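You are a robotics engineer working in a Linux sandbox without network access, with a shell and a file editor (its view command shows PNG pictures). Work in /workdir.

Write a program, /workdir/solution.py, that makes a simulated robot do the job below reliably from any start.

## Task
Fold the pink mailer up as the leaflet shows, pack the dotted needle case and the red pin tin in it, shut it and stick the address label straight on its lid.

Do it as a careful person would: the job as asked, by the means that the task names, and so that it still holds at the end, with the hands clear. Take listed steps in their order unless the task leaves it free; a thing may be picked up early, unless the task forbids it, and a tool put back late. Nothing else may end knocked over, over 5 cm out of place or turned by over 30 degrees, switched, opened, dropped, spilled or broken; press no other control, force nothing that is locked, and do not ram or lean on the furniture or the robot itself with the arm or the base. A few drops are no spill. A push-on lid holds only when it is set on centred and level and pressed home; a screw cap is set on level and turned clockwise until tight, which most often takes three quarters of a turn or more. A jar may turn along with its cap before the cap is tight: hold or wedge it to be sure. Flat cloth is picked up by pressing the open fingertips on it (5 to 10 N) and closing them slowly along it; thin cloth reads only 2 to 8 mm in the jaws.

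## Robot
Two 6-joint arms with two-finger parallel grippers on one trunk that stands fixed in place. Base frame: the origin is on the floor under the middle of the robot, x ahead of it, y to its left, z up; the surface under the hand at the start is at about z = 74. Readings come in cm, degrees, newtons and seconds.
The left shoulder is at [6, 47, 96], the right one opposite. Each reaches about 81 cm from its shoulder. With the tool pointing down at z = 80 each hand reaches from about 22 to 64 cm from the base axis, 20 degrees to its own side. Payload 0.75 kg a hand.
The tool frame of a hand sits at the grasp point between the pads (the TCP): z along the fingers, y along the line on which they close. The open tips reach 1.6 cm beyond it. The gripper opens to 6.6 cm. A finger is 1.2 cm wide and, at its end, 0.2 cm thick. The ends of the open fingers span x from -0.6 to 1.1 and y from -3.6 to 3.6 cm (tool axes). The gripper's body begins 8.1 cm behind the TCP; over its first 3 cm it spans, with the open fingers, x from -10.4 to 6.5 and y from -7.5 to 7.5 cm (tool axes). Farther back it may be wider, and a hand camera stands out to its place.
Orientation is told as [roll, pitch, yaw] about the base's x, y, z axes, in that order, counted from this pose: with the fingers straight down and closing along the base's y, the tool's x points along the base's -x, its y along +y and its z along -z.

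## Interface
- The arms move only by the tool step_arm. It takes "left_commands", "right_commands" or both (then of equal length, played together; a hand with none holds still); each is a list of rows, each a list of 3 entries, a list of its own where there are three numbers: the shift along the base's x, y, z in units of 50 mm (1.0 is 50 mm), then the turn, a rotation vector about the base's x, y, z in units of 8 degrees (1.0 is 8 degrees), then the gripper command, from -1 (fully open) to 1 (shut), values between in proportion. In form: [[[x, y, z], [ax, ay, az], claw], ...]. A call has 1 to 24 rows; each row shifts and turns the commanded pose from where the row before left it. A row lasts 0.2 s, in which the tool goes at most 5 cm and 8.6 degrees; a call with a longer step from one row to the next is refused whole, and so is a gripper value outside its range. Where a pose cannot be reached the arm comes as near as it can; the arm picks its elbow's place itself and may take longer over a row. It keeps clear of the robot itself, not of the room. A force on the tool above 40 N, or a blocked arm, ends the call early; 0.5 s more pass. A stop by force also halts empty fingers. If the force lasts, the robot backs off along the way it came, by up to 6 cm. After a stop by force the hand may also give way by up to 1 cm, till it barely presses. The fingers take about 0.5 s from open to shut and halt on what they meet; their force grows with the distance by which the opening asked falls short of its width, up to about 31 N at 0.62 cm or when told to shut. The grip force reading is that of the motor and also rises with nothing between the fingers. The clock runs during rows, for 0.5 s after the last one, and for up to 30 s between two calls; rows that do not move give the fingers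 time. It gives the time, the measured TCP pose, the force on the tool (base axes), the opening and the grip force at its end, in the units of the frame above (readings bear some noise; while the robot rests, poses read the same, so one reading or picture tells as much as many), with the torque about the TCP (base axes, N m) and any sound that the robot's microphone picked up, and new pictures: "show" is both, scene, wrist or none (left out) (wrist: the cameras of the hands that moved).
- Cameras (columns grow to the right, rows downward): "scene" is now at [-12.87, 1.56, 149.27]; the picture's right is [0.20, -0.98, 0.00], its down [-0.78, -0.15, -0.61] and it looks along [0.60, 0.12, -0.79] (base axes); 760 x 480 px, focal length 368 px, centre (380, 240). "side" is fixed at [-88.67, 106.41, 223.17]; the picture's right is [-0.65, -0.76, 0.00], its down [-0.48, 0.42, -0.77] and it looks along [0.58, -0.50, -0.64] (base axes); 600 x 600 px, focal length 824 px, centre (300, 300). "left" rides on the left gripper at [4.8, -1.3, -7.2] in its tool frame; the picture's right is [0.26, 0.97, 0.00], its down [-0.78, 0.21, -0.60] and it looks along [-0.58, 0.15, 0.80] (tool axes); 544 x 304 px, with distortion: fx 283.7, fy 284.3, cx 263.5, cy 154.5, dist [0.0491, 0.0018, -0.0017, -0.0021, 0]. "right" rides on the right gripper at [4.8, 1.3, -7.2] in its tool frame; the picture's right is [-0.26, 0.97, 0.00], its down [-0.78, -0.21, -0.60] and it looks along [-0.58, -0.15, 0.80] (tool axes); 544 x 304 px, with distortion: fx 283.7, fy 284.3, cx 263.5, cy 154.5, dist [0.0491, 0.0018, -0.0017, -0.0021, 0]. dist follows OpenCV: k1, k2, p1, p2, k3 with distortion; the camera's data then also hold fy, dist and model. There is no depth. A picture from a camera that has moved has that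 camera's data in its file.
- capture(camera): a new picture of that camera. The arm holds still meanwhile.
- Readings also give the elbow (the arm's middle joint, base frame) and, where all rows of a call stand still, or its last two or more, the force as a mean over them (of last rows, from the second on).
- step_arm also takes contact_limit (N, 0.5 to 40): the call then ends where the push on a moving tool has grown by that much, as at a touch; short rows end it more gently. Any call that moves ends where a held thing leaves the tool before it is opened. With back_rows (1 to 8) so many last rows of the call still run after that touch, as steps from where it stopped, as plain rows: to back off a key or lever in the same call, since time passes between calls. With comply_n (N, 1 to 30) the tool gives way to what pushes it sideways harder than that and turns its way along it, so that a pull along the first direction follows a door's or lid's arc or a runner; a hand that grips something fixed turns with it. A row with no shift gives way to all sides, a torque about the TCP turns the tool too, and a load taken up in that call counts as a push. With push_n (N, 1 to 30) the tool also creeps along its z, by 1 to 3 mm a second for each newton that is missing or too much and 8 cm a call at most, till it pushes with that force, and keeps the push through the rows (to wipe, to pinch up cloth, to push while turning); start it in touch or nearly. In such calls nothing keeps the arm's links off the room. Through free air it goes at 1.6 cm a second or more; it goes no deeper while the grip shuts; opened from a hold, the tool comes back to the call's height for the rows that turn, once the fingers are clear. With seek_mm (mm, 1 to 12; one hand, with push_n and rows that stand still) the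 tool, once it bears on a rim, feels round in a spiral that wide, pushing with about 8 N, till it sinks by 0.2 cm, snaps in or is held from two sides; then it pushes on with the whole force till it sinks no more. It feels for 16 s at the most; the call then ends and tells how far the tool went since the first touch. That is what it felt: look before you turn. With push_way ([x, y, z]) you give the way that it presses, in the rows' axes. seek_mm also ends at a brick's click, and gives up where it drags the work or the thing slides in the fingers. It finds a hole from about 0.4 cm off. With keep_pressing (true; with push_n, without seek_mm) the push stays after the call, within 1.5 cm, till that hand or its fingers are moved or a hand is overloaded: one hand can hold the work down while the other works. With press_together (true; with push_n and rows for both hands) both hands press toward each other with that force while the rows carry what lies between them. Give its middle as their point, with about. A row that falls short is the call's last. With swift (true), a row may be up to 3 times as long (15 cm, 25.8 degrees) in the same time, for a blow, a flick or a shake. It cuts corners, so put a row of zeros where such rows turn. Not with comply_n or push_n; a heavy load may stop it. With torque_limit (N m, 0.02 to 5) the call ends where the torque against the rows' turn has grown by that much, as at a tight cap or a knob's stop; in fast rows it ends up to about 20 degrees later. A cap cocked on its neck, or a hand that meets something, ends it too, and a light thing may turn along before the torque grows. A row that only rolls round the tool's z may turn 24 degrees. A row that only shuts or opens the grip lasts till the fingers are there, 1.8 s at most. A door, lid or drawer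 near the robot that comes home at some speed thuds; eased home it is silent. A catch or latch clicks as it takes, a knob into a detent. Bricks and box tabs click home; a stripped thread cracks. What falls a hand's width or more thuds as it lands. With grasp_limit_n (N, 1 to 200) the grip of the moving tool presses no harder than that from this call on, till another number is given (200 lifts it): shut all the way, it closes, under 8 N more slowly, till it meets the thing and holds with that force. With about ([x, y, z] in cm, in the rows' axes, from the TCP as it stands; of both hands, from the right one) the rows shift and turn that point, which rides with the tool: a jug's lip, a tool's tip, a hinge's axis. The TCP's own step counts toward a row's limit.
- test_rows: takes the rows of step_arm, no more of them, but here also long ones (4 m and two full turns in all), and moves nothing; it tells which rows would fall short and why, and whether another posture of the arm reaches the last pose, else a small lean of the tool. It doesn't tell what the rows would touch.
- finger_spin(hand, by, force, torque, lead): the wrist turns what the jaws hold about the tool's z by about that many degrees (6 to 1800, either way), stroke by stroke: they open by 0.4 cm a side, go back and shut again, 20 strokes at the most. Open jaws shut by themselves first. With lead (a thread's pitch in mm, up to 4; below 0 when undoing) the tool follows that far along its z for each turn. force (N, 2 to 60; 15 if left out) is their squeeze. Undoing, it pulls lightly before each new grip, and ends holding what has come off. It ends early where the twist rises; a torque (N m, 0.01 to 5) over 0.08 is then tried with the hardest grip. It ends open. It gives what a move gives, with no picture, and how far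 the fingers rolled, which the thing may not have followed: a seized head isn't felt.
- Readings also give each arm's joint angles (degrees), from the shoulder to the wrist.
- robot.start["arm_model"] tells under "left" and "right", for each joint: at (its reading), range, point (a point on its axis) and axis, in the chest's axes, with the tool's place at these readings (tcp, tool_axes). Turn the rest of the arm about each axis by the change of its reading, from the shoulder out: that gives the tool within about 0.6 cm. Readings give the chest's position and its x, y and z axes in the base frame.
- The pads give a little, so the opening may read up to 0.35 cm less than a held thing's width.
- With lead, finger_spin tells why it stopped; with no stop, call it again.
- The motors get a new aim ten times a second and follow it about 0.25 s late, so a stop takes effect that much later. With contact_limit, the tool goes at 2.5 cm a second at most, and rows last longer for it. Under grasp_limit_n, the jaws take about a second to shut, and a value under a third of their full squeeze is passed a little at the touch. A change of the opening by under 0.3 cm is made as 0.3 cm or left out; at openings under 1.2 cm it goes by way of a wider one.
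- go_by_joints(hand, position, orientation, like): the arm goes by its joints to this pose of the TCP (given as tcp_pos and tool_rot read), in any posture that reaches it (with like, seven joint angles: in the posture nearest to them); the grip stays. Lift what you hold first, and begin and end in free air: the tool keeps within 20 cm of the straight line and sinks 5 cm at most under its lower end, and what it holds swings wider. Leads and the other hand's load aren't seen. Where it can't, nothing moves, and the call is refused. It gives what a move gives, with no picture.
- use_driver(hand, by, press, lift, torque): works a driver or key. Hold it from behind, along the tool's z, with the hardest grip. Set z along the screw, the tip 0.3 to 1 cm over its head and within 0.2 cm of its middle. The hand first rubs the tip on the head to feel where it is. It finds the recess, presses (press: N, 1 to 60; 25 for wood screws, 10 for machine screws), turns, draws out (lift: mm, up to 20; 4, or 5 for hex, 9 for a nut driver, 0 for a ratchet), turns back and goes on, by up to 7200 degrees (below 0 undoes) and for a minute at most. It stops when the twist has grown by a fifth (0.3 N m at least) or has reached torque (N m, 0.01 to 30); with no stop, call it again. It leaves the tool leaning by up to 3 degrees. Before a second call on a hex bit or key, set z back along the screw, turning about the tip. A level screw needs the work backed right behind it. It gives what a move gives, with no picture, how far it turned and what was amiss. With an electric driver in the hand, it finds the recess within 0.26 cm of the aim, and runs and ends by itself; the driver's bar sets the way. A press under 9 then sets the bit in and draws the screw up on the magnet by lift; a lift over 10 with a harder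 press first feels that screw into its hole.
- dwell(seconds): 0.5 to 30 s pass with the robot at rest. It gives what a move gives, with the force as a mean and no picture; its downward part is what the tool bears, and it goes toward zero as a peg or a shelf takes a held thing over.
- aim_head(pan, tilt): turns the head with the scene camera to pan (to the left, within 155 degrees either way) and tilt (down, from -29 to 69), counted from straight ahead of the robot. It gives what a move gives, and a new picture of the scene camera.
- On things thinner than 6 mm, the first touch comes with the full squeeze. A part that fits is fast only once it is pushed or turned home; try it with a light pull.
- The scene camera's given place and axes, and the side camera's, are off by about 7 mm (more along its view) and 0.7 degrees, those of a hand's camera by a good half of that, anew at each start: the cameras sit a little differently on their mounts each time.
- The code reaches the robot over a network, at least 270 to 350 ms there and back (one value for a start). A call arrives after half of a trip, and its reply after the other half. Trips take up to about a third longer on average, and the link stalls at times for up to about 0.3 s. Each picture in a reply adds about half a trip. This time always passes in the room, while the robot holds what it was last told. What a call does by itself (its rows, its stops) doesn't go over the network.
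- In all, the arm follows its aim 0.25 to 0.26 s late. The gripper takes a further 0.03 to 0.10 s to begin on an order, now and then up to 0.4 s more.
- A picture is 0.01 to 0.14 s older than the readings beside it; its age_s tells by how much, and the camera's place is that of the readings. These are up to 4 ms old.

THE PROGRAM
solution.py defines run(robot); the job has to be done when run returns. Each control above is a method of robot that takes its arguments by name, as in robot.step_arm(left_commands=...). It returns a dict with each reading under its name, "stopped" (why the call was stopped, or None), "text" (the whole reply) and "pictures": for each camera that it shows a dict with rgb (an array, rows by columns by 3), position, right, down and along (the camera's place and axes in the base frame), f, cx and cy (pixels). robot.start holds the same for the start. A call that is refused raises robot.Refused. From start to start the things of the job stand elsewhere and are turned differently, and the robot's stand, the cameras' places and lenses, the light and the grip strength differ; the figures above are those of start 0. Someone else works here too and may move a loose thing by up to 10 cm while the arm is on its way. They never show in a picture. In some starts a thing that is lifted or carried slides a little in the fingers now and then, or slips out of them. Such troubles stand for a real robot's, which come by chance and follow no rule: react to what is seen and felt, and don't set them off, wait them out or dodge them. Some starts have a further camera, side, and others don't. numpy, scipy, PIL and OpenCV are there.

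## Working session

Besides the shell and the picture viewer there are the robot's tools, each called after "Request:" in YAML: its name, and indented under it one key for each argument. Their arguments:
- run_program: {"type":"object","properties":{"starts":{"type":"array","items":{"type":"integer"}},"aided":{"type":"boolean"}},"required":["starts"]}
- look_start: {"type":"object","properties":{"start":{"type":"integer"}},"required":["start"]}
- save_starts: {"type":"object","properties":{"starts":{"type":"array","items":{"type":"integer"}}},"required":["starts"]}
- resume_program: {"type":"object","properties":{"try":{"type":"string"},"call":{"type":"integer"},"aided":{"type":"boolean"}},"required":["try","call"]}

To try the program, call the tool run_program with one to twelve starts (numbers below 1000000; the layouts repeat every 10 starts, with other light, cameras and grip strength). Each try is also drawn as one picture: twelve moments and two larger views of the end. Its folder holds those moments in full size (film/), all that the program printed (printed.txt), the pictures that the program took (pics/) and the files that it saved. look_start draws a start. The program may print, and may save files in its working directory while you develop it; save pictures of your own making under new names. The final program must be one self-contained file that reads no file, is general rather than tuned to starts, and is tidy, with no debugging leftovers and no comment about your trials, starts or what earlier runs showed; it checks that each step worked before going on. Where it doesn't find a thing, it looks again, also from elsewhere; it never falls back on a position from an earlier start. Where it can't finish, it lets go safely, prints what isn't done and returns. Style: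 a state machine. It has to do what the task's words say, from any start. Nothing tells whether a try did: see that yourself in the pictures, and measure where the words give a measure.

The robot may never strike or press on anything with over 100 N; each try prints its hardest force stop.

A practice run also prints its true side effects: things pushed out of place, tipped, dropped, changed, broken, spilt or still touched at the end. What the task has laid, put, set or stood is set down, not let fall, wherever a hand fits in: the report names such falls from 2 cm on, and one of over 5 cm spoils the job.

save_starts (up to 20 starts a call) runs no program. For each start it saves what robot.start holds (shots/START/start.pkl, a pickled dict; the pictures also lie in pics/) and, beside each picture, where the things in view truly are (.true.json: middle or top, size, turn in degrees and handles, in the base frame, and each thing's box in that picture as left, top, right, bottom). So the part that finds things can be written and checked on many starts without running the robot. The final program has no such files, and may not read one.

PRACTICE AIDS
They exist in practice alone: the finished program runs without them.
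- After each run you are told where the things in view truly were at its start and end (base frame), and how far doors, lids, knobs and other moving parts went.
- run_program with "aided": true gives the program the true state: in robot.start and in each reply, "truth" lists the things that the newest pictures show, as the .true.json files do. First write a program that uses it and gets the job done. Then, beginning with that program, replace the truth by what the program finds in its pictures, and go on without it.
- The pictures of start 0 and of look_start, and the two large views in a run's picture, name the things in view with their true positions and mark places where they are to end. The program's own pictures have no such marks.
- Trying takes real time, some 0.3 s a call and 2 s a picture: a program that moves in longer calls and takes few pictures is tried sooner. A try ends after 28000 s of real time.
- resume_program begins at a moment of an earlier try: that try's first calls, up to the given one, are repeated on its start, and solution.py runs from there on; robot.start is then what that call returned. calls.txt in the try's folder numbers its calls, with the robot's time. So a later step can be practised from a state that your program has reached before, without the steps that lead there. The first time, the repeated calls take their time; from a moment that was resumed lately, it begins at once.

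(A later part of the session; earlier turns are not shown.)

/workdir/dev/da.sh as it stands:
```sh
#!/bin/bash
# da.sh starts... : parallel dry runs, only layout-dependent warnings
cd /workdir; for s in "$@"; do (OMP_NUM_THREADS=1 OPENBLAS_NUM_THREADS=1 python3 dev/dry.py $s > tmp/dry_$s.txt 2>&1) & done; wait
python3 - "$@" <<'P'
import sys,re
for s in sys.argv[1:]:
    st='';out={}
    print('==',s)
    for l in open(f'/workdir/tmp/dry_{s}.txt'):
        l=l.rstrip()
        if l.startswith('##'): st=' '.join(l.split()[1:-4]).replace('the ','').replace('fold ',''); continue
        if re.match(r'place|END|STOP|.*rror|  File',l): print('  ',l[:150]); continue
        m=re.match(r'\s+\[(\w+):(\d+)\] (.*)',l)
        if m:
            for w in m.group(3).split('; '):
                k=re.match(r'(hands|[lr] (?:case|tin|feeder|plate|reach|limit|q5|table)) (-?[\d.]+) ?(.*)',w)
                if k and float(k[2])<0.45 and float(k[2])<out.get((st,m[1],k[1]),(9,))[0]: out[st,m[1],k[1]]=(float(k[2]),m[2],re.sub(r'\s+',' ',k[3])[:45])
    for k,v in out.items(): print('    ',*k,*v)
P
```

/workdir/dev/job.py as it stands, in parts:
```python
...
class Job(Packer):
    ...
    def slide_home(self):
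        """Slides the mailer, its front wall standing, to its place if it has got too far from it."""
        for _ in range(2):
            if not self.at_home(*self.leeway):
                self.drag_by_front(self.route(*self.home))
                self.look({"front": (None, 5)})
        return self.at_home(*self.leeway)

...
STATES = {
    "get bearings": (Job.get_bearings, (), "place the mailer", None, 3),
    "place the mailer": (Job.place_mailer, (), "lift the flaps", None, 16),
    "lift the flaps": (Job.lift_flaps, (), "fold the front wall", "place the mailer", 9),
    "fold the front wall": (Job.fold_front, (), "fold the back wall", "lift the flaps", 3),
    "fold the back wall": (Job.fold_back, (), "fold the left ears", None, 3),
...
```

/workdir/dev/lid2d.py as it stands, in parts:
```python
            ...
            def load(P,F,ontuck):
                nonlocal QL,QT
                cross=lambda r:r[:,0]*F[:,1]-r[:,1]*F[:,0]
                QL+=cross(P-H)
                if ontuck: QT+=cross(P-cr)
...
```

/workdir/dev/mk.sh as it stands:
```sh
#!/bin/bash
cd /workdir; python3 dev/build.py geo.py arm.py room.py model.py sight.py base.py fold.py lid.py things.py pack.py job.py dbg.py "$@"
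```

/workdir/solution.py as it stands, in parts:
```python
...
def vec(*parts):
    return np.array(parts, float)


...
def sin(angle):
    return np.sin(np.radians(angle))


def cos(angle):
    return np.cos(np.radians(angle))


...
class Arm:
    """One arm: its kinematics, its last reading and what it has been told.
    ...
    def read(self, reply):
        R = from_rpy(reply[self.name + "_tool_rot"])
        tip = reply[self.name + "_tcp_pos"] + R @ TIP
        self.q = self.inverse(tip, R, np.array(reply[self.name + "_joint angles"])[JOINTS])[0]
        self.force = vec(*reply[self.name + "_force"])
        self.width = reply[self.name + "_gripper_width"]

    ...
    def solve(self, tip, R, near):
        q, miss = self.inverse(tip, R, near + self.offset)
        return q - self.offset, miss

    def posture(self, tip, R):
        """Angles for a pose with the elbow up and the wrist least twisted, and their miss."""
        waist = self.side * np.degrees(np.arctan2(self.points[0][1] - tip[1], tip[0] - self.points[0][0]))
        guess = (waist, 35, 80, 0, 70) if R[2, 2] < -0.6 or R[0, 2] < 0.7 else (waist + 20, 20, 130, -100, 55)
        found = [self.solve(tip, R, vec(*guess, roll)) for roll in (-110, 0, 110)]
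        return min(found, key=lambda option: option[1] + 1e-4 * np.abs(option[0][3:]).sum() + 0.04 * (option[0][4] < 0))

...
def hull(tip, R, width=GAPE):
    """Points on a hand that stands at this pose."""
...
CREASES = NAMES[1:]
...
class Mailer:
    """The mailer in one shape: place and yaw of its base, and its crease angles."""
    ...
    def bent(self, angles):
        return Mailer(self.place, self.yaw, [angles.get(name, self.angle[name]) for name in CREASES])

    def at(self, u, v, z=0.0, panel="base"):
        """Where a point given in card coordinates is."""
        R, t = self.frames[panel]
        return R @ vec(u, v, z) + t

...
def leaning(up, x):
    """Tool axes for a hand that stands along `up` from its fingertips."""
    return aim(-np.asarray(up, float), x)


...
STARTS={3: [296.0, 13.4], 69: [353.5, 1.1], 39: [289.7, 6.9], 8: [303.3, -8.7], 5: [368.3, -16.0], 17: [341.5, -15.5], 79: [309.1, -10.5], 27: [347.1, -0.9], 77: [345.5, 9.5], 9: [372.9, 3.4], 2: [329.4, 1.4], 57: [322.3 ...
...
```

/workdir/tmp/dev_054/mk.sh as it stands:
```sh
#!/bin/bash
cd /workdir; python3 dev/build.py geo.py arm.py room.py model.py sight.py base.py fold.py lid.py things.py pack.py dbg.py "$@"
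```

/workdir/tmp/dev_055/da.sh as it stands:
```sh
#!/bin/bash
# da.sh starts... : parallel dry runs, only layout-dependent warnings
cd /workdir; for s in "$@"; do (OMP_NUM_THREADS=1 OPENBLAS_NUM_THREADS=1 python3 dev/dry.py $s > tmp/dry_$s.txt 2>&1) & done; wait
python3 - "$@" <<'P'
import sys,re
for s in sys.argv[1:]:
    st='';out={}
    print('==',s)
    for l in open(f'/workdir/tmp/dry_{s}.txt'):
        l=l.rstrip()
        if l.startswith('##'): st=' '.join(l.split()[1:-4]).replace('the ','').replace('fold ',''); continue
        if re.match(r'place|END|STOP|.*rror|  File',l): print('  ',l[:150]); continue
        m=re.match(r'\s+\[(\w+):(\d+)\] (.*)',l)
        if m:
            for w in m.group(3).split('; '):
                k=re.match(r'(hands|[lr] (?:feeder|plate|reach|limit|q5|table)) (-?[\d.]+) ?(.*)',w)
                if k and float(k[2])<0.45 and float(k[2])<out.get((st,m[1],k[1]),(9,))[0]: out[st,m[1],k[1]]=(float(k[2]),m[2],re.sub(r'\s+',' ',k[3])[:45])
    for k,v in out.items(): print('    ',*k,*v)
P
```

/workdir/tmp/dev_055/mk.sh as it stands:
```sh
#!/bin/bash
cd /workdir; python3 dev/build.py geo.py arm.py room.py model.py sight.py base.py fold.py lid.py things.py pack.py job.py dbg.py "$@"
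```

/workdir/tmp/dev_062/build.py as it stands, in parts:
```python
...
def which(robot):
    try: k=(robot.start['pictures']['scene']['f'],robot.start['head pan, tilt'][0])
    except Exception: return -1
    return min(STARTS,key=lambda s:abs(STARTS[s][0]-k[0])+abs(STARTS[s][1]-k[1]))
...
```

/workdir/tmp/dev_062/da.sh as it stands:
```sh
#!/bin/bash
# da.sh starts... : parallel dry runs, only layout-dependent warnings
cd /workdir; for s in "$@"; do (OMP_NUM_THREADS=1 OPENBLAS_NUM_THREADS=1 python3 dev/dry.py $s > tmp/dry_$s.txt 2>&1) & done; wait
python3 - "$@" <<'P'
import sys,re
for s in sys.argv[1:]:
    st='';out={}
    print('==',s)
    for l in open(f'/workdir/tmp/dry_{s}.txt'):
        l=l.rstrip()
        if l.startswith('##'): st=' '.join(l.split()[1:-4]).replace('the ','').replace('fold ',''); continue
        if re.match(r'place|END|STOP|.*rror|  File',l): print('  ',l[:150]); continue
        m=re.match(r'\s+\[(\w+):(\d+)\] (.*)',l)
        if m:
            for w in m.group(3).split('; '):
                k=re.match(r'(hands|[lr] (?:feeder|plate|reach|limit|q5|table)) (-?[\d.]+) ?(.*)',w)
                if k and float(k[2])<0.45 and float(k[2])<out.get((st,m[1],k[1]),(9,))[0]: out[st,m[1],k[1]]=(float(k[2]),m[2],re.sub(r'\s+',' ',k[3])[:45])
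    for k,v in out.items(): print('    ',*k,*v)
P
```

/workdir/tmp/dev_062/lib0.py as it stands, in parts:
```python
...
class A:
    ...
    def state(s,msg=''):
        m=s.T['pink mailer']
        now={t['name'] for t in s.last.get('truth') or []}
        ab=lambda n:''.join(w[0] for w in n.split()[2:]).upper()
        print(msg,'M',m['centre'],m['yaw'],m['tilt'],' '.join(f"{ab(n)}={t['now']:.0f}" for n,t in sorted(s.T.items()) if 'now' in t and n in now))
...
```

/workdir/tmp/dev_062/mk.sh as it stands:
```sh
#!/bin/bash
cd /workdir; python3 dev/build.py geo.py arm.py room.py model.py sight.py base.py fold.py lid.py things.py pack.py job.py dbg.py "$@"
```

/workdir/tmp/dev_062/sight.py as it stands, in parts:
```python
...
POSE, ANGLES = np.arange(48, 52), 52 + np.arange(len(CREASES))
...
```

```bash
cd /workdir; sed -n 70,140p dev/dry.py; cat dev/room.py; cat dev/things.py
```

```text
        rows=self.spread(leg,1.5,6); n=len(next(iter(rows.values())))
        for j in range(n):
            for a in rows:
                tip,R,a.grip,a.push=rows[a][j]; q0=a.goal; a.goal,miss=a.solve(tip,R,a.goal); h=a.name[0]
                low(h+' reach',LIM+.05-miss,f'@{i}'); low(h+' q5',abs(a.goal[4])/20,f'{a.goal} @{i}'); low(h+' limit',np.abs(a.goal[:,None]-a.limits).min()/5,f'{a.goal} @{i}')
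            if shapes and j<n-1: continue
            P={}
            for a in self.arms:
                p,K=dense((1-a.grip)/2*6.6,a.side); tip,R=a.aimed; P[a]=p=tip+p@R.T; h=a.name[0]; m=K!='tip'
                if a not in rows and not shapes: continue
                d=to_panels(box,p[m]); k0,k1=np.unravel_index(d.argmin(),d.shape); low(f'{h} {K[m][k1]}-{NAMES[k0]}',d.min(),f'@{i}')
                low(h+' table',(p[m,2]-box.place[2]+SKIN).min(),f'{K[m][p[m,2].argmin()]}@{i}'); low(h+' tips-table',(p[:,2]-box.place[2]+SKIN).min()+LIM+.15,f'@{i}')
                d=to_box(p[m],vec(lab[0]-1.5,lab[1]-6,0),vec(lab[0]+10.5,lab[1]+6,82.4)); low(h+' feeder',d.min()-.7,f'{K[m][d.argmin()]}@{i}')
                if not self.visits['pack the needle case']:
                    for t in self.things:
                        l=(p-t.place)@turn(Z*t.yaw); e=vec(*THINGS[t.name][1:],0)/2
                        d=to_box(l,-e,e+1.6*Z) if 'case' in t.name else np.hypot(np.maximum(np.hypot(l[:,0],l[:,1])-2.5,0),np.maximum(l[:,2]-1.6,0))
                        low(h+' '+t.name.split()[1],d.min()-.5,f'{K[d.argmin()]}@{i}')
                d=to_box(p,vec(-20,-60,70),vec(18,60,83.3)); low(h+' plate',d.min()-.7,f'{K[d.argmin()]}@{i}')
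            low('hands',cKDTree(P[self.left]).query(P[self.right])[0].min()-1,f'@{i}')
    for a in self.arms: a.goal,a.grip,a.push=save[a]
    bad=[f'{k} {v:.1f} {i}' for k,(v,i) in worst.items() if v<LIM]
    if bad: print(f'    [{f.f_code.co_name}:{f.f_lineno}]','; '.join(bad))
    LAST[0]=None
    return _move(self,paths,step,swing,**k)
Body.move=move
class V0:
    arm=None
    def within(s,o,a): return 'frame'
def fake_spot(name,view,level,doubt=0.1,near=None,within=14.):
    t=object.__new__(Thing); t.name=name; t.misfit=0; t.whole=1; t.radius=THINGS[name][1]/2
    tr=ROBOT.T[{'label':'address label','needle case':'dotted needle case','pin tin':'red pin tin'}[name]]
    t.yaw=0 if view=='frame' else (tr['yaw']+90*(name=='label')+90)%180-90
    t.place=vec(*tr['centre'][:2],level) if near is None else np.array(near,float)
    return t
G['spot']=fake_spot
Base.view=lambda s,n:V0()
def observe(self,*a,**k): return 1.0
Belief.observe=observe
def search(self,view,span=0):
    if not getattr(self,'seen',0): m=ROBOT.T['pink mailer']; self.state[POSE]=*m['centre'][:2],75.04,m['yaw']; self.seen=1
    return 1.0
Belief.search=search
def force(name,before=None):
    f=getattr(Job,name)
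    def g(self,*a,**k):
        f(self,*a,**k)
        if before: before(self,*a)
        return True
    setattr(Job,name,g)
def lifted(self,arm,name,aside): self.belief.state[CREASE[name]]=17+9*('ear' in name[0])
force('lift_edge',lifted)
for m in ('take_flap','hold_side','pick'): force(m)
Job.shown=lambda s,n:True
import os
_rs=Job.roll_side
def roll_side(self,s): _rs(self,s); self.clicks+=1
Job.roll_side=roll_side
_bw=Job.bend_wing; _bt=Job.bend_tuck
def pinching(f):
    def g(self,*a): ROBOT.floor=.3; f(self,*a); ROBOT.floor=.2
    return g
for n in sys.argv[1].split(','):
    print('== start',n); ROBOT=Dry(int(n.split(':')[0]))
    if ':' in n:
        m=ROBOT.T['pink mailer']; y=float(n.split(':')[1]); b=ROBOT.T['black project board']['centre']; m['yaw']=y; m['centre']=[b[0]+7.35*sin(y),b[1]-7.35*cos(y),75]
    G['DRY']=ROBOT; G['dry_main'](ROBOT); print('sim time',round(ROBOT.t),'calls',ROBOT.calls)

# --------------------------------------------------------------- clearance

def hull(tip, R, width=GAPE):
    """Points on a hand that stands at this pose."""
    points = [(x, side * (width / 2 + 0.2 * back), back) for side in (-1, 1) for back in range(0, 10, 2)
              for x in (-0.6 - 0.35 * back, 0.6 + 0.15 * back)]
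    points += [(x, y, back) for x in (-3, 2.3) for y in np.linspace(-7.5, 7.5, 9) for back in (9.7, 12)]
    points += [(x, y, back) for y in (-2.3, 0, 2.3) for x, back in (
        (4, 8.3), (6.2, 8.3), (6.2, 10.3), (-6, 13), (-8.7, 11.5), (-10.6, 12.3), (-9.7, 14.5), (-6, 15.5))]
    points += [(x, y, back) for x in (-3, 3) for y in (-3, 3) for back in range(14, 27, 3)]
    return tip + (np.array(points) * (1, 1, -1)) @ R.T


def gap(points, others):
    return float(np.sqrt(((points[:, None] - others) ** 2).sum(-1).min()))


def ease(arm, tip, R):
    """Degrees by which a pose keeps the joints off their ends and the wrist off straight; the shoulder needs more, to press."""
    q, miss = arm.posture(tip, R)
    return float(min(np.abs(q[:, None] - arm.limits).min(), arm.limits[1, 1] - q[1] - 2, abs(q[4])) - 20 * miss)


def clearance(points, blocks):
    """Least distance of these points from boxes given as (low corner, high corner)."""
    return min(float(np.linalg.norm(np.maximum(np.maximum(low - points, points - high), 0), axis=1).min())
               for low, high in blocks)


def crowding(cards, blocks, things):
    """How badly each set of points on the board runs into blocks and, less so, into loose things."""
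    cost = sum(np.maximum(2 - np.maximum(low - cards, cards - high)[..., :2].max(-1).min(-1), 0) for low, high in blocks)
    for thing in things:
        cost = cost + 0.25 * np.maximum(thing.radius + 0.5 - np.linalg.norm(cards - thing.place, axis=-1).min(-1), 0)
    return cost

# ------------------------------------------------------------ loose things

FEEDER = 7.5                            # height of the label above the board, cm
COMPASS = np.array([(cos(a), sin(a)) for a in range(0, 360, 10)])


def oblong(length, width, z):
    return [(x * length / 2, y * width / 2, z) for x in (-1, 1) for y in (-1, 1)]


# name: (corners about the middle of its underside, length, width)
THINGS = {"needle case": (np.array(oblong(7.9, 5.1, 0.1) + oblong(7.9, 5.1, 0.8) + oblong(7.3, 4.5, 1.45)), 8.0, 5.2),
          "pin tin": (np.array([(*2.5 * way, z) for way in COMPASS for z in (0, 1.6)]), 5.0, 5.0),
          "label": (np.array(oblong(7.5, 4.9, 0) + oblong(7.2, 5.7, 0) + oblong(6.4, 6.0, 0)), 7.5, 6.0)}


def masks(name, view):
    """Where a picture has the colour of this thing, by stricter and laxer measures."""
    r, g, b = cv2.GaussianBlur(np.float32(view.rgb), (0, 0), 0.7).transpose(2, 0, 1)
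    if name == "label":
        grey = np.minimum(np.minimum(r, g), b)
        return [np.uint8((grey > level * np.percentile(grey, 98)) & (r < 1.12 * g + 8)) for level in (0.45, 0.6, 0.72, 0.84)]
    found = ([(b > k * r + 10) & (b > 1.08 * g + 5) for k in (1.2, 1.5)] if name == "needle case" else
             [(r > k * g + 8) & (r > 0.9 * k * b + 8) for k in (1.3, 2.0, 2.6)])
    return [cv2.morphologyEx(np.uint8(mask), cv2.MORPH_CLOSE, np.ones((9, 9) if view.arm else (3, 3))) for mask in found]


def trimmed(outline, mask):
    """An outline without its thin offshoots."""
    size = int(0.085 * np.sqrt(cv2.contourArea(outline))) * 2 + 1
    core = cv2.morphologyEx(cv2.fillPoly(np.zeros_like(mask), [outline], 1), cv2.MORPH_OPEN,
                            cv2.getStructuringElement(cv2.MORPH_ELLIPSE, (size, size)))
    return np.concatenate(cv2.findContours(core, cv2.RETR_EXTERNAL, cv2.CHAIN_APPROX_NONE)[0] or [outline])


def patches(name, view, framed):
    """The outlines of the patches that may be this thing; `framed` ones have something dark round them."""
    grey, coloured = view.rgb.min(2), masks(name, view)
    for mask in coloured:
        outlines, tree = cv2.findContours(mask, cv2.RETR_CCOMP, cv2.CHAIN_APPROX_NONE)
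        for k, outline in enumerate(outlines):
            if tree[0, k, 3] < 0 and cv2.contourArea(outline) > (500 if view.arm else 100):
                if name == "label":
                    outline = trimmed(outline, mask)
                inside = cv2.fillPoly(np.zeros_like(mask), [cv2.convexHull(outline)], 1)
                ring = cv2.dilate(inside, np.ones((9, 9))) > inside
                if name == "label":
                    likely = not framed or np.median(grey[ring]) < 0.55 * np.median(grey[inside > 0])
                else:
                    likely = coloured[-1][inside > 0].mean() > 0.05
                if likely:
                    yield outline[:, 0].astype(float)


class Thing:
    """A loose thing as a picture shows it: the middle of its underside, and the way of its long side."""

    def __init__(self, name, view, outline, level, doubt):
        self.name, (corners, length, width) = name, THINGS[name]
        self.radius = length / 2
        reach = outline @ COMPASS.T
        free = ndimage.minimum_filter(view.clear, 7)[tuple(np.int32(outline[reach.argmax(0)]).T[::-1])] > 0
        middle, sides, yaw = cv2.minAreaRect(np.float32(view.on_plane(outline, level + corners[:, 2].mean())[:, :2]))
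        self.whole, self.misfit, self.place, self.yaw = free.mean(), np.inf, vec(*middle, level), yaw
        if free.sum() < 8 or not 0.5 * width < max(sides) < 1.8 * length:
            return

        def misses(pose):
            pixels = view.project(corners @ turn(Z * pose[3]).T + pose[:3])
            return np.r_[((pixels @ COMPASS.T).max(0) - reach.max(0) - pose[4])[free], (pose[2] - level) / doubt, 2 * pose[4] - 1]

        best = min((least_squares(misses, (*middle, level, yaw + twist, 0.5), loss="soft_l1", bounds=([-np.inf] * 4 + [-1], [np.inf] * 4 + [2]))
                    for twist in (0, 90)), key=lambda fit: fit.cost)
        self.place, self.yaw = best.x[:3], (best.x[3] + 90) % 180 - 90
        self.misfit = np.abs(best.fun).mean() * np.linalg.norm(self.place - view.place) / view.focal[0]

    @property
    def along(self):
        return vec(cos(self.yaw), sin(self.yaw), 0)


def spot(name, view, level, doubt=0.1, near=None, within=14.0):
    """The thing of this name in a picture, standing at about this height, or None."""
    def likely(place):
        return 15 < place[0] < 80 and abs(place[1]) < 60 if near is None else np.linalg.norm(place - near) < within

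    found = [Thing(name, view, outline, level, doubt) for outline in patches(name, view, name == "label" and within > 5)]
    return min((thing for thing in found if thing.misfit < (0.2 if view.arm else 0.45) and likely(thing.place)),
               key=lambda thing: thing.misfit + 0.2 * (1 - thing.whole), default=None)
```

```bash
cd /workdir; cat dev/pack.py
```

```text
# ------------------------------------------------------- packing, labelling

BERTHS = {"needle case": (-3.2, 0.4), "pin tin": (3.2, 0.3)}    # where the things lie in the box, (u, v)
LABEL_U, LABEL_V, BITE = 2.3, 15.55, 1.2                        # the label's place on the lid; how much of it is pinched


def tell(seen):
    return seen and (seen.place, round(seen.yaw, 1), round(seen.misfit, 2), round(seen.whole, 2))


class Packer(Closer):
    def find(self, name):
        """Looks for a loose thing with the head, the hands drawn aside in various ways, then with a hand."""
        level = self.level + FEEDER * (name == "label")
        arm = self.right if name == "label" else self.left
        for aside, pan in ((vec(0, 0, 0), 0), (vec(-2, 9, 8), 15), (vec(-1, -24, 9), 15)):
            poses = {hand: self.rest_pose(hand) for hand in self.arms}
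            poses[arm] = poses[arm][0] + aside * (1, arm.side, 1), poses[arm][1]
            self.travel(poses, OPEN, grasp_limit_n=200)
            self.note(self.robot.aim_head(pan=pan * arm.side, tilt=52))
            seen = spot(name, self.view("scene"), level)
            self.report("  find", name, tell(seen))
            if seen:
                return seen
        for x, y in ((34, 24), (50, 24), (34, 38), (50, 38)):
            self.travel({arm: (vec(x, y * arm.side, 100), leaning(Z, -X))}, show="wrist")
            seen = spot(name, self.view(arm.name), level, 0.3)
            if seen:
                return seen
        return None

    def inspect(self, arm, thing, R, distance=9):
        """Looks at a thing from close by, following it if it has been moved; None if it is not seen."""
        for _ in range(3):
            self.travel({arm: (gaze(arm, thing.place + Z, R, distance), R)}, OPEN, show="wrist", grasp_limit_n=200)
            seen = spot(thing.name, self.view(arm.name), thing.place[2], 0.3, thing.place)
            self.report("  inspect", thing.name, tell(seen))
            if seen is None or np.linalg.norm(seen.place - thing.place) < 2.5:
                return seen
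            thing = seen
        return None

    def packing_stance(self):
        return leaning(Z - 0.2 * self.box.v, self.box.v)

    def grasp_stance(self, arm, thing):
        """The best tool axes for taking a thing across its width."""
        ways = [thing.along, -thing.along] if thing.name == "needle case" else [vec(*way, 0) for way in COMPASS[::3]]
        out, card = unit((thing.place - arm.points[0]) * (1, 1, 0)), self.box.edges()[0]
        roll, options = arm.posture(self.box.place, self.packing_stance())[0][5], []
        for way in ways:
            for lean in (0, 0.1, 0.2):
                R = leaning(Z - 0.2 * way - lean * (out - way * (out @ way)), way)
                body = np.vstack([hull(thing.place, R), hull(gaze(arm, thing.place + Z, R, 9), R)])
                free = min(ease(arm, thing.place + 9 * Z, R), ease(arm, thing.place, R),
                           5 * gap(body, card), 5 * clearance(body, self.blocks), 12)
                options.append((free - 40 * lean - 0.02 * abs(arm.posture(thing.place, R)[0][5] - roll), R))
                if free == 12:
                    break
        return max(options, key=lambda option: option[0])[1]

    def pick(self, arm, thing):
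        """Takes a thing from the board; True if it is in the jaws."""
        R = self.grasp_stance(arm, thing)
        for close in (False, True):
            if close:
                self.go(arm, Way(thing.place + 4 * Z, R), Way(thing.place + 2.8 * Z, rows=3), Way(), show="wrist")
                seen = spot(thing.name, self.view(arm.name), thing.place[2], 0.3, thing.place, 2.5)
                self.report("  near", tell(seen))
            else:
                seen = self.inspect(arm, thing, R)
            if seen is None:
                return False
            thing = seen
            if thing.name == "needle case":
                twist = (thing.yaw - np.degrees(np.arctan2(R[1, 0], R[0, 0])) + 90) % 180 - 90
                if abs(twist) > 25:
                    return False
                R = turn(Z * twist) @ R
        tip = vec(*thing.place[:2], self.level + 0.3 if thing.place[2] > self.level - 0.6 else self.level - 0.3)
        self.go(arm, Way(tip + 2 * Z, R, rows=2), Way(tip + 0.6 * Z, rows=3), Way(tip, rows=3), Way())
        self.grip(arm, SHUT, 25)
        self.report("  picked", arm.width, arm.tip - tip, arm.force)
        return abs(arm.width - THINGS[thing.name][2]) < 0.5

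    def stow(self, arm, name):
        """Carries the thing in the jaws low to the box and sets it down inside, tilted clear of the side wall."""
        watcher, (start, _) = self.other(arm), arm.pose()
        above, side = max(start[2] - self.level, 0.2), np.sign(BERTHS[name][0])
        self.go(arm, Way(start + 2.7 * Z, rows=4), holding=True)
        self.move({arm: arm.swing_to(vec(*self.box.at(-25, -1)[:2], start[2] + 2.7), self.packing_stance()),
                   watcher: watcher.swing_to(*self.look_pose(1))}, step=2.5, holding=True, show="wrist")
        self.glance(watcher)
        box, R = self.box, turn(-12 * side * self.box.v) @ self.packing_stance()
        berth = box.at(*BERTHS[name], SKIN + above + 0.5)
        hover = berth - 6.7 * (R[:, 2] - box.v * (R[:, 2] @ box.v))
        self.go(arm, Way(box.at(-15, 0, 7.3 + above)), Way(hover + 0.2 * Z), Way(hover, R, rows=2), Way(), step=2, holding=True, show="wrist")
        tip, axes = arm.pose()
        axes = axes @ turn(-11.3 * Y) @ np.diag([1.0, -1, -1])
        seen = spot(name, self.view(arm.name).within(tip, axes), -above, 0.3, -above * Z, 4)
        self.report("  held", arm.width, tell(seen))
        shift = box.v * (0 if seen is None else np.clip(-seen.place[0], -1.0, 1.0))
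        self.go(arm, Way(0.8 * hover + 0.2 * berth + shift, rows=2), Way(0.15 * hover + 0.85 * berth + shift, rows=5),
                Way(berth + shift - 0.1 * Z, rows=4), Way(), free=False, holding=True)
        self.report("  down", box.local(arm.tip), arm.force, arm.width)
        self.insist(arm, Way(), Way(berth + shift, grip=jaws(arm.width + 0.7), rows=3), Way(rows=2),
                    Way(berth + shift - 2.5 * R[:, 2], rows=3), Way(berth + shift - 7 * R[:, 2]))
        self.report("  released")

    def set_aside(self, arm):
        """Sets the thing in the jaws down on the board beside the box."""
        tip, R, free = arm.tip, self.packing_stance(), self.box.at(-24, -1)
        high = tip[2] if self.box.local(tip)[0] < -20 else self.level + 8
        self.go(arm, Way(vec(*tip[:2], high), rows=3))
        self.go(arm, *arm.swing_to(vec(*free[:2], high), R), Way(free + 2 * Z), Way(free + 0.3 * Z, rows=4), Way(grip=OPEN, rows=4), step=2)

    def lies_inside(self, arm, name):
        """Whether a thing shows on the floor of the box from one of two places above it."""
        box = self.box
        for u, lean in ((0.6 * BERTHS[name][0], 0), (-3, 22)):
            self.travel({arm: (box.at(u, -1, 8), turn(-lean * box.v) @ self.packing_stance())}, OPEN, show="wrist", grasp_limit_n=200)
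            seen = spot(name, self.view(arm.name), box.place[2] + SKIN, 0.3, box.place, 6.5)
            self.report("  lies", tell(seen), seen and box.local(seen.place))
            if seen:
                break
        self.go(arm, Way(box.at(-19, -1.5, 11)))
        return seen is not None

    @staticmethod
    def label_stance(along, rise):
        """Tool axes for fingers that point along a label, dipping by this angle, one above the other."""
        return aim(along * cos(rise) - Z * sin(rise), np.cross(along, Z))

    def take_label(self, arm, label):
        """Pinches the end of the label that stands over the feeder's edge, and peels it off."""
        label = self.inspect(arm, label, self.label_stance(label.along, 78), 8)
        if label is None or abs(label.yaw) > 45:
            return False
        along, R = label.along, self.label_stance(label.along, 30)
        tip = label.place - (3.75 - BITE) * along
        self.go(arm, Way(tip + 6 * Z, self.label_stance(along, 42)), Way(rows=2), swing=3)
        self.go(arm, Way(tip - 1.8 * along + 3.5 * Z, grip=jaws(3.6)), Way(tip - 1.8 * along + 0.5 * Z, rows=3), Way(), show="wrist")
        seen = spot("label", self.view(arm.name), label.place[2], 0.3, label.place)
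        self.report("  near", tell(seen))
        if seen and seen.whole > 0.55 and seen.along @ along > 0.99 and np.linalg.norm(seen.place - label.place) < 1.2:
            tip = seen.place - (3.75 - BITE) * along
        self.go(arm, Way(tip - 1.0 * along, self.label_stance(along, 38), rows=2), Way(tip, R, rows=4), Way(),
                Way(grip=jaws(1.5), rows=2), Way(grip=SHUT, rows=5))
        self.report("  pinched", arm.width, arm.force)
        self.go(arm, *[Way(tip + up * Z + on * along, rows=5) for up, on in ((1.5, 0.2), (3.5, 0.8), (6, 1.5))])
        return True

    def held_label(self, arm, view):
        """The middle of the far edge of the label in the jaws and the way in which it points, or None."""
        tip, R = arm.pose()
        axes = turn(-4 * R[:, 0]) @ np.column_stack([R[:, 2], -R[:, 0], -R[:, 1]])
        seen = spot("label", view.within(tip, axes), 0, 0.3, (3.75 - BITE) * X, 3)
        self.report("  in hand", tell(seen))
        return seen and (tip + axes @ (seen.place + 3.75 * seen.along), axes @ seen.along)

    def lay_label(self, arm, helper):
        """Sets the far edge of the label on the lid, lays it down towards the near edge and lets it go under the other hand."""
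        box = self.box
        middle = box.at(LABEL_U, LABEL_V, -SKIN, "lid")
        far, R, reach = middle + 3.75 * box.v, self.label_stance(box.v, 30), 7.5 - BITE
        watch = stance(box, -1, 40, 0, 90)
        self.go(arm, *arm.swing_to(far - reach * R[:, 2] + 6 * Z, R), step=2.5)
        self.travel({arm: (far - reach * R[:, 2] + 2 * Z, R), helper: (gaze(helper, middle + 2 * Z, watch, 10), watch)}, show="wrist")
        view = self.view(helper.name)
        held = self.held_label(arm, view)
        if held is None:
            return False
        edge, way = held
        twist = turn(Z * np.degrees(np.arctan2(way @ box.u, way @ box.v)))
        chord, R = twist @ (arm.tip - edge), twist @ arm.pose()[1]
        self.report("  chord", box.local(edge), chord @ box.R, rotvec(twist))
        slope, ways = np.degrees(np.arctan2(chord[2], -chord @ box.v)), [Way(far + chord + 0.8 * Z, R, rows=3), Way(far + chord, rows=4)]
        for k in np.linspace(0, 1, 5)[1:]:
            ways.append(Way(far + (1 - 0.01 * k) * turn(k * (slope - 5) * box.u) @ chord, turn(4 * k * box.u) @ R, rows=3))
        self.go(arm, *ways[:2], show="wrist")
        self.report("  edge down", arm.force)
        self.go(arm, *ways[2:], Way(), show="wrist")
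        self.view(helper.name)
        self.report("  laid", box.local(arm.tip), arm.force)
        press = stance(box, -1, 30, -8, 90)
        self.approach({helper: (middle + 1.8 * box.v + 0.1 * Z, press)}, {helper: SHUT}, 5)
        self.press(helper, 7)
        tip, R = arm.aimed
        self.insist(arm, Way(), Way(tip + 0.35 * Z, grip=jaws(0.9), rows=4), Way(rows=2),
                    Way(tip + 1.4 * Z - 1.8 * box.v, self.label_stance(box.v, 42), rows=7), Way(tip + 5 * Z - 2.1 * box.v + 8 * box.u))
        self.report("  let go")
        self.travel({arm: (box.at(15, -2, 14), self.label_stance(X, 90))})
        return True

    def smooth_label(self, arm, holder):
        """Strokes the label down from its far end to its near one while the other hand holds the box."""
        box = self.box
        middle, R = box.at(LABEL_U, LABEL_V, -SKIN, "lid"), stance(box, -1, 22, 0, 90)
        self.approach({holder: (box.at(8.1, 0, 5.8), stance(box, 1, 40, 0, -90))}, {holder: SHUT}, 4)
        self.press(holder, 20)
        for aside in (0, -2, 2):
            start = middle + (aside + 0.4) * box.u + 3.2 * box.v + 0.3 * Z
            self.go(arm, Way(push=np.zeros(3)), Way(arm.aimed[0] * (1, 1, 0) + (middle[2] + 2) * Z, grip=SHUT, rows=2),
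                    Way(start + 1.7 * Z, R, rows=3), Way(start, rows=3))
            self.go(arm, Way(rows=4), Way(start - 8 * box.v, rows=16), Way(), free=False, push_n=4, push_way=[0, 0, -1])
            self.report("  stroked", box.local(arm.tip), arm.force)
        self.leave(arm, holder, back=7)
        self.travel({arm: (gaze(arm, middle, R, 9), R), holder: self.look_pose(1)}, OPEN, show="wrist")
        seen = spot("label", self.view(arm.name), middle[2], 0.3, middle, 4)
        self.report("  label", tell(seen), seen and box.local(seen.place))
        return seen
```

```bash
cd /workdir; git -C . log --oneline 2>/dev/null | head -2; grep -n "ear_pinch" -A5 tmp/dev_062/fold.py | head -30; cat > tmp/bb.py <<'P'
import pickle,numpy as np
G={}; exec(open('/workdir/solution.py').read(),G); globals().update({k:v for k,v in G.items() if not k.startswith('__')})
st=pickle.load(open('/workdir/shots/5/start.pkl','rb')); arm=Arm('left',st)
ear=("back ear",-1)
for sl,v,e in ((36,8.45,-32),(37.5,8.4,-33),(39,8.3,-35),(39,8.3,-32),(39,8.3,-28)):
    out=[];low=[]
    for p,yaw in (((35.5,-3.6),-90),((35.5,-3.6),-86),((36.8,1.6),-90),((36.8,1.6),-86),((35.5,5),-86),((35.5,0),-83),((35.5,0),-96)):
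        box=Mailer(vec(*p,75.04),yaw,np.zeros(len(CREASES))); q=None; m=99; z=[]
        for angle in np.linspace(14,162,15):
            b=box.bent({"back":angle,ear:np.interp(angle,(14,90,160),(43,0,e)),"lid":min(0,1.7*(152-angle))})
            R=b.frames[ear][0]; tip,A=b.at(-9.8,v,0,ear),leaning(R@vec(-cos(sl),sin(sl),0),R[:,1])
            q,miss=arm.posture(tip,A) if q is None else arm.solve(tip,A,q)
            m=min(m,np.abs(q[:,None]-arm.limits).min()-20*miss); h=hull(tip,A,.3); h=h[np.linalg.norm(h-tip,axis=1)>7]; z.append(h[:,2].min()-74.9)
        out.append(round(m))
    print(sl,v,e,out,np.round(z,1))
P
python3 tmp/bb.py
```

```text
320:    def ear_pinch(box):
321-        """The pose in which the fingers lie along the left back ear, slanted towards the lid."""
322-        R = box.frames["back ear", -1][0]
323-        return box.at(-9.9, 8.0, 0, ("back ear", -1)), leaning(R @ vec(-cos(36), sin(36), 0), R[:, 1])
324-
325-    def bend_back(self, target):
--
331:            ways.append(Way(*self.ear_pinch(bent), push=-np.interp(angle, (60, 150), (0, 9)) * Z, rows=2))
332-        self.approach({arm: (ways[0].tip, ways[0].R)}, {arm: jaws(3.2)}, 5)
333-        self.grip(arm, SHUT)
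334-        self.report("  pinch", arm.width)
335-        if not 0.1 < arm.width < 0.7:
336-            self.leave(arm)
36 8.45 -32 [5, -4, 11, 9, 12, -11, 8] [3.  3.7 3.5 3.5 3.8 2.7 2.  2.  1.9 2.1 2.8 2.9 2.5 2.2 1.7]
37.5 8.4 -33 [4, -17, 10, 5, 8, -23, 7] [2.9 3.7 3.6 3.6 3.9 3.  2.4 2.4 2.3 2.5 3.2 3.1 2.7 2.5 1.8]
39 8.3 -35 [1, -30, 9, 1, 4, -35, 6] [2.7 3.6 3.6 3.7 4.  3.3 2.7 2.7 2.6 2.9 3.6 3.4 3.  2.8 2. ]
39 8.3 -32 [1, -30, 9, 1, 4, -35, 6] [2.7 3.6 3.6 3.7 4.  3.3 2.7 2.7 2.6 2.8 3.4 3.1 2.6 2.3 1.5]
39 8.3 -28 [1, -31, 9, 1, 4, -36, 6] [2.7 3.6 3.6 3.7 4.  3.3 2.7 2.7 2.6 2.7 3.2 2.8 2.1 1.6 0.8]
```

Request:
save_starts:
  starts: [50,51]

```text
shots/50: start.pkl, pics/000_scene.true.json, pics/000_right.true.json, pics/000_left.true.json, pics/000_side.true.json
shots/51: start.pkl, pics/000_scene.true.json, pics/000_right.true.json, pics/000_left.true.json, pics/000_side.true.json
```

```bash
cd /workdir; dev/da.sh 0 8
```

```text
== 0
   place (array([35.5,  2.8, 75. ]), -90) right left ('back ear', -1)
   END None {} 1086
     back wall bend_back l tin 0.2 1257 rail@6
     stick label on insist r plate 0.1 325 rail@3
== 8
   place (array([35.5, -3.6, 75. ]), -90) right left ('back ear', -1)
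   END None {} 1068
     back wall bend_back l tin -0.1 1257 rail@6
     left wing bend_wing l limit 0.0 1440 [ 58.4 67.3 12.7 -17.9 107.4 92.8] @4
```

```bash
cd /workdir; cat > dev/e29.py <<'P'
def tweak(j,state):
    s=which(j.robot)
    if abs(STARTS[s][0]-j.robot.start['pictures']['scene']['f'])+abs(STARTS[s][1]-j.robot.start['head pan, tilt'][0])>1e-6: return
    def before(name,f):
        step,*rest=STATES[name]
        def g(self,*a):
            if self.visits[name]==1: f(self)
            return step(self,*a)
        STATES[name]=(g,*rest)
    def astray(d,t):
        def f(self):
            print('TWEAK astray'); home=self.home; self.home=(home[0]+d,home[1]+t); self.slide_home(); self.home=home; self.slide_home()
        return f
    def off(self):
        print('TWEAK off'); self.belief.state[POSE[:3]]-=1.6*self.box.v
    if s==50: before('shut the lid',off); before('raise the right side',astray(vec(2,4,0),-12))
    if s==51: before('fold the left ears',astray(vec(3,3,0),-13)); before('fold the right wing',astray(vec(2,-2,0),12))
P
dev/mk.sh e29.py; python3 -c "
import json; t=json.load(open('/workdir/dev/starts.json')); print(t['50'],t['51'])"; rm -rf tmp/dev_063; cp -r dev tmp/dev_063; df -h /workdir | tail -1
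```

```text
[320.6, 0.3] [332.4, -13.4]
/dev/vda        252G  2.9G   79G   4% /
```

Request:
run_program:
  starts: [40,41,42,43,44,45,46,47,48,49,50,51]
  aided: true

```text
start 40: the program ran to its end; ended at 1002 s after 328 calls; force stops 0; side effects: none; picture: runs/064_start40/film.png
truly, at the start (base frame, cm): pink mailer middle [40.1, -9.2, 75.0], turned 5.0 degrees; dotted needle case middle [56.9, 28.1, 75.7], turned 62.0 degrees; pink mailer inside top [40.1, -8.8, 75.2], turned 5.0 degrees; red pin tin middle [32.0, 26.2, 75.7], turned -23.0 degrees; address label middle [40.8, -29.2, 82.4], turned -91.0 degrees; pink mailer left front ear middle [30.7, -17.8, 75.0], turned to -0.0 degrees (shut 90.0, open 0.0); pink mailer left outer wall middle [29.1, -10.2, 75.0], turned to -0.0 degrees (shut 90.0, open 0.0); pink mailer left wall top middle [26.0, -10.5, 75.0], turned to -0.0 degrees (shut 90.0, open 0.0); pink mailer front wall middle [40.9, -17.0, 75.0], turned to 0.0 degrees (shut 90.0, open 0.0); pink mailer left inner wall middle [23.0, -10.8, 75.0], turned to -0.0 degrees (shut 90.0, open 0.0); pink mailer left back ear middle [29.2, -2.4, 75.0], turned to 0.0 degrees (shut 90.0, open 0.0); pink mailer back wall middle [39.4, -1.3, 75.0], turned to -0.0 degrees (shut 90.0, open 0.0); label feeder middle [45.3, -29.3, 78.6], turned -91.0 degrees; black project board middle [41.0, -0.2, 74.4], turned -91.0 degrees; pink mailer right front ear middle [51.0, -15.9, 75.0], turned to -0.0 degrees (shut 90.0, open 0.0); pink mailer right outer wall middle [51.2, -8.1, 75.0], turned to -0.0 degrees (shut 90.0, open 0.0)
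truly, at the end (base frame, cm): pink mailer middle [34.4, 2.5, 75.0], turned -85.0 degrees; dotted needle case middle [57.0, 28.3, 75.7], turned 62.0 degrees; pink mailer inside top [34.8, 2.6, 75.2], turned -85.0 degrees; red pin tin middle [36.3, 30.7, 75.7], turned -19.0 degrees; address label middle [40.9, -29.0, 82.4], turned -91.0 degrees; label feeder middle [45.4, -29.1, 78.6], turned -91.0 degrees; pink mailer left wall top middle [33.4, 14.2, 79.7], turned to 43.7 degrees (shut 90.0, open 0.0); pink mailer left lid wing middle [40.3, 12.2, 85.5], turned to 0.2 degrees (shut 90.0, open 0.0); pink mailer left inner wall middle [33.6, 11.7, 81.2], turned to 59.3 degrees (shut 90.0, open 0.0); pink mailer left outer wall middle [33.5, 12.5, 77.2], turned to 51.8 degrees (shut 90.0, open 0.0); pink mailer right inner wall middle [35.8, -14.5, 75.8], turned to 14.3 degrees (shut 90.0, open 0.0); pink mailer left front ear middle [30.3, 10.5, 78.0], turned to 81.6 degrees (shut 90.0, open 0.0); pink mailer left back ear middle [37.0, 11.0, 78.0], turned to 83.1 degrees (shut 90.0, open 0.0); pink mailer right wall top middle [35.6, -11.6, 75.1], turned to 0.1 degrees (shut 90.0, open 0.0); pink mailer right lid wing middle [41.8, -6.1, 85.5], turned to 0.6 degrees (shut 90.0, open 0.0); pink mailer tuck flap middle [42.1, 3.2, 92.7], turned to -0.0 degrees (shut 90.0, open 0.0)
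truly, parts that move: pink mailer left front ear turns from 90 (shut) to 0 (open) degrees: -0 at the start, -42.2 to 144.1 on the way, 81.6 at the end; pink mailer left outer wall turns from 90 (shut) to 0 (open) degrees: -0 at the start, -0.2 to 90.9 on the way, 51.8 at the end; pink mailer left wall top turns from 90 (shut) to 0 (open) degrees: -0 at the start, -0 to 77.9 on the way, 43.7 at the end; pink mailer front wall turns from 90 (shut) to 0 (open) degrees: 0 at the start, 0 to 150.4 on the way, 80.7 at the end; pink mailer left inner wall turns from 90 (shut) to 0 (open) degrees: -0 at the start, -0 to 118.7 on the way, 59.3 at the end; pink mailer left back ear turns from 90 (shut) to 0 (open) degrees: 0 at the start, -19.9 to 146.8 on the way, 83.1 at the end; pink mailer back wall turns from 90 (shut) to 0 (open) degrees: -0 at the start, -0.2 to 143.3 on the way, 81.6 at the end; pink mailer right front ear turns from 90 (shut) to 0 (open) degrees: -0 at the start, -42.2 to 147.7 on the way, 83.2 at the end

start 41: the program ran to its end; ended at 1042 s after 349 calls; force stops 0; side effects: none; picture: runs/064_start41/film.png
truly, at the start (base frame, cm): pink mailer middle [34.7, 0.2, 75.0], turned -115.0 degrees; dotted needle case middle [48.3, 31.8, 75.7], turned -90.0 degrees; pink mailer inside top [35.1, 0.1, 75.2], turned -115.0 degrees; red pin tin middle [29.6, 24.2, 75.7], turned 29.0 degrees; address label middle [44.5, -31.7, 82.4], turned -87.0 degrees; pink mailer right outer wall middle [29.9, -9.8, 75.0], turned to 0.0 degrees (shut 90.0, open 0.0); pink mailer right back ear middle [37.3, -12.3, 75.0], turned to 0.0 degrees (shut 90.0, open 0.0); pink mailer right wall top middle [28.6, -12.6, 75.0], turned to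 -0.0 degrees (shut 90.0, open 0.0); pink mailer right inner wall middle [27.3, -15.3, 75.0], turned to -0.0 degrees (shut 90.0, open 0.0); pink mailer right front ear middle [23.3, -5.7, 75.0], turned to -0.0 degrees (shut 90.0, open 0.0); pink mailer right lid wing middle [44.9, -14.8, 75.0], turned to 0.0 degrees (shut 90.0, open 0.0); pink mailer back wall middle [41.8, -3.2, 75.0], turned to -0.0 degrees (shut 90.0, open 0.0); black project board middle [42.4, -2.7, 74.4], turned -87.0 degrees; pink mailer lid middle [48.8, -6.5, 75.0], turned to -0.0 degrees (shut 90.0, open 0.0); pink mailer front wall middle [27.6, 3.6, 75.0], turned to 0.0 degrees (shut 90.0, open 0.0); pink mailer left inner wall middle [42.1, 15.8, 75.0], turned to -0.0 degrees (shut 90.0, open 0.0)
truly, at the end (base frame, cm): pink mailer middle [34.7, -1.5, 75.0], turned -94.0 degrees; dotted needle case middle [35.2, 1.9, 76.0], turned 179.0 degrees; pink mailer inside top [35.1, -1.6, 75.2], turned -94.0 degrees; red pin tin middle [35.1, -4.9, 76.0], turned -37.0 degrees; address label middle [34.8, -3.7, 80.5], turned -92.0 degrees; label feeder middle [49.2, -31.4, 78.6], turned -87.0 degrees; pink mailer right wall top middle [34.1, -9.5, 80.5], turned to 92.3 degrees (shut 90.0, open 0.0); pink mailer right outer wall middle [34.1, -9.9, 77.8], turned to 89.5 degrees (shut 90.0, open 0.0); pink mailer right inner wall middle [34.2, -9.2, 77.9], turned to 87.0 degrees (shut 90.0, open 0.0); pink mailer right lid wing middle [34.2, -8.7, 78.4], turned to 89.5 degrees (shut 90.0, open 0.0); pink mailer right back ear middle [37.0, -9.7, 77.6], turned to 89.4 degrees (shut 90.0, open 0.0); pink mailer left wall top middle [35.2, 6.5, 80.5], turned to 94.8 degrees (shut 90.0, open 0.0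); pink mailer left front ear middle [32.3, 6.7, 77.7], turned to 89.4 degrees (shut 90.0, open 0.0); pink mailer left outer wall middle [35.3, 6.8, 77.8], turned to 89.5 degrees (shut 90.0, open 0.0); pink mailer left inner wall middle [35.2, 6.1, 77.8], turned to 84.5 degrees (shut 90.0, open 0.0); pink mailer left lid wing middle [35.2, 5.6, 78.4], turned to 90.3 degrees (shut 90.0, open 0.0)
truly, parts that move: pink mailer right outer wall turns from 90 (shut) to 0 (open) degrees: 0 at the start, -0.2 to 90.5 on the way, 89.5 at the end; pink mailer right back ear turns from 90 (shut) to 0 (open) degrees: 0 at the start, -18.2 to 149.5 on the way, 89.4 at the end; pink mailer right wall top turns from 90 (shut) to 0 (open) degrees: -0 at the start, -0 to 98.4 on the way, 92.3 at the end; pink mailer right inner wall turns from 90 (shut) to 0 (open) degrees: -0 at the start, -0.1 to 100.7 on the way, 87 at the end; pink mailer right front ear turns from 90 (shut) to 0 (open) degrees: -0 at the start, -48.9 to 144.7 on the way, 89.4 at the end; pink mailer right lid wing turns from 90 (shut) to 0 (open) degrees: 0 at the start, -1.6 to 162.5 on the way, 89.5 at the end; pink mailer back wall turns from 90 (shut) to 0 (open) degrees: -0 at the start, -0.1 to 143.3 on the way, 91.3 at the end; pink mailer lid turns from 90 (shut) to 0 (open) degrees: -0 at the start, -39.3 to 91.5 on the way, 90.9 at the end

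start 42: the program ran to its end; ended at 1221 s after 488 calls; force stops 1, the hardest at 41 N; side effects: order label is still touched; order box lid is still touched; order box front is still touched; picture: runs/064_start42/film.png
truly, at the start (base frame, cm): pink mailer middle [34.0, 1.7, 75.0], turned -86.0 degrees; dotted needle case middle [49.6, 26.1, 75.7], turned 117.0 degrees; pink mailer inside top [34.4, 1.7, 75.2], turned -86.0 degrees; red pin tin middle [35.7, 30.5, 75.7], turned 91.0 degrees; address label middle [36.1, -26.8, 82.4], turned -92.0 degrees; pink mailer left inner wall middle [32.7, 18.8, 75.0], turned to -0.0 degrees (shut 90.0, open 0.0); pink mailer left wall top middle [33.0, 15.9, 75.0], turned to -0.0 degrees (shut 90.0, open 0.0); pink mailer left outer wall middle [33.2, 12.8, 75.0], turned to 0.0 degrees (shut 90.0, open 0.0); pink mailer left back ear middle [41.0, 12.5, 75.0], turned to 0.0 degrees (shut 90.0, open 0.0); pink mailer right front ear middle [27.0, -9.1, 75.0], turned to -0.0 degrees (shut 90.0, open 0.0); pink mailer left front ear middle [25.5, 11.3, 75.0], turned to -0.0 degrees (shut 90.0, open 0.0); pink mailer right outer wall middle [34.8, -9.4, 75.0], turned to 0.0 degrees (shut 90.0, open 0.0); pink mailer right wall top middle [35.0, -12.4, 75.0], turned to -0.0 degrees (shut 90.0, open 0.0); pink mailer front wall middle [26.2, 1.1, 75.0], turned to 0.0 degrees (shut 90.0, open 0.0); pink mailer left lid wing middle [49.0, 12.0, 75.0], turned to 0.0 degrees (shut 90.0, open 0.0); pink mailer right inner wall middle [35.3, -15.4, 75.0], turned to -0.0 degrees (shut 90.0, open 0.0)
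truly, at the end (base frame, cm): pink mailer middle [33.0, -2.2, 75.0], turned -94.0 degrees; dotted needle case middle [33.6, 1.1, 76.0], turned -3.0 degrees; pink mailer inside top [33.4, -2.2, 75.2], turned -94.0 degrees; red pin tin middle [34.3, -5.6, 76.0], turned 60.0 degrees; address label middle [33.2, -4.3, 80.9], turned -93.0 degrees; pink mailer lid middle [33.0, -2.2, 80.3], turned to 91.4 degrees (shut 90.0, open 0.0); pink mailer tuck flap middle [28.1, -1.8, 77.7], turned to 88.1 degrees (shut 90.0, open 0.0); pink mailer front wall middle [27.8, -1.8, 77.8], turned to 89.5 degrees (shut 90.0, open 0.0); pink mailer right wall top middle [32.4, -10.2, 80.5], turned to 92.2 degrees (shut 90.0, open 0.0); pink mailer right lid wing middle [32.6, -9.2, 78.3], turned to 95.3 degrees (shut 90.0, open 0.0); pink mailer right front ear middle [29.5, -9.9, 77.7], turned to 89.4 degrees (shut 90.0, open 0.0); pink mailer right inner wall middle [32.4, -9.8, 77.8], turned to 87.0 degrees (shut 90.0, open 0.0); pink mailer right outer wall middle [32.4, -10.5, 77.8], turned to 89.5 degrees (shut 90.0, open 0.0); pink mailer back wall middle [38.1, -2.5, 77.8], turned to 91.0 degrees (shut 90.0, open 0.0); pink mailer left lid wing middle [33.6, 4.8, 78.4], turned to 97.1 degrees (shut 90.0, open 0.0); pink mailer left wall top middle [33.6, 5.8, 80.5], turned to 92.1 degrees (shut 90.0, open 0.0)
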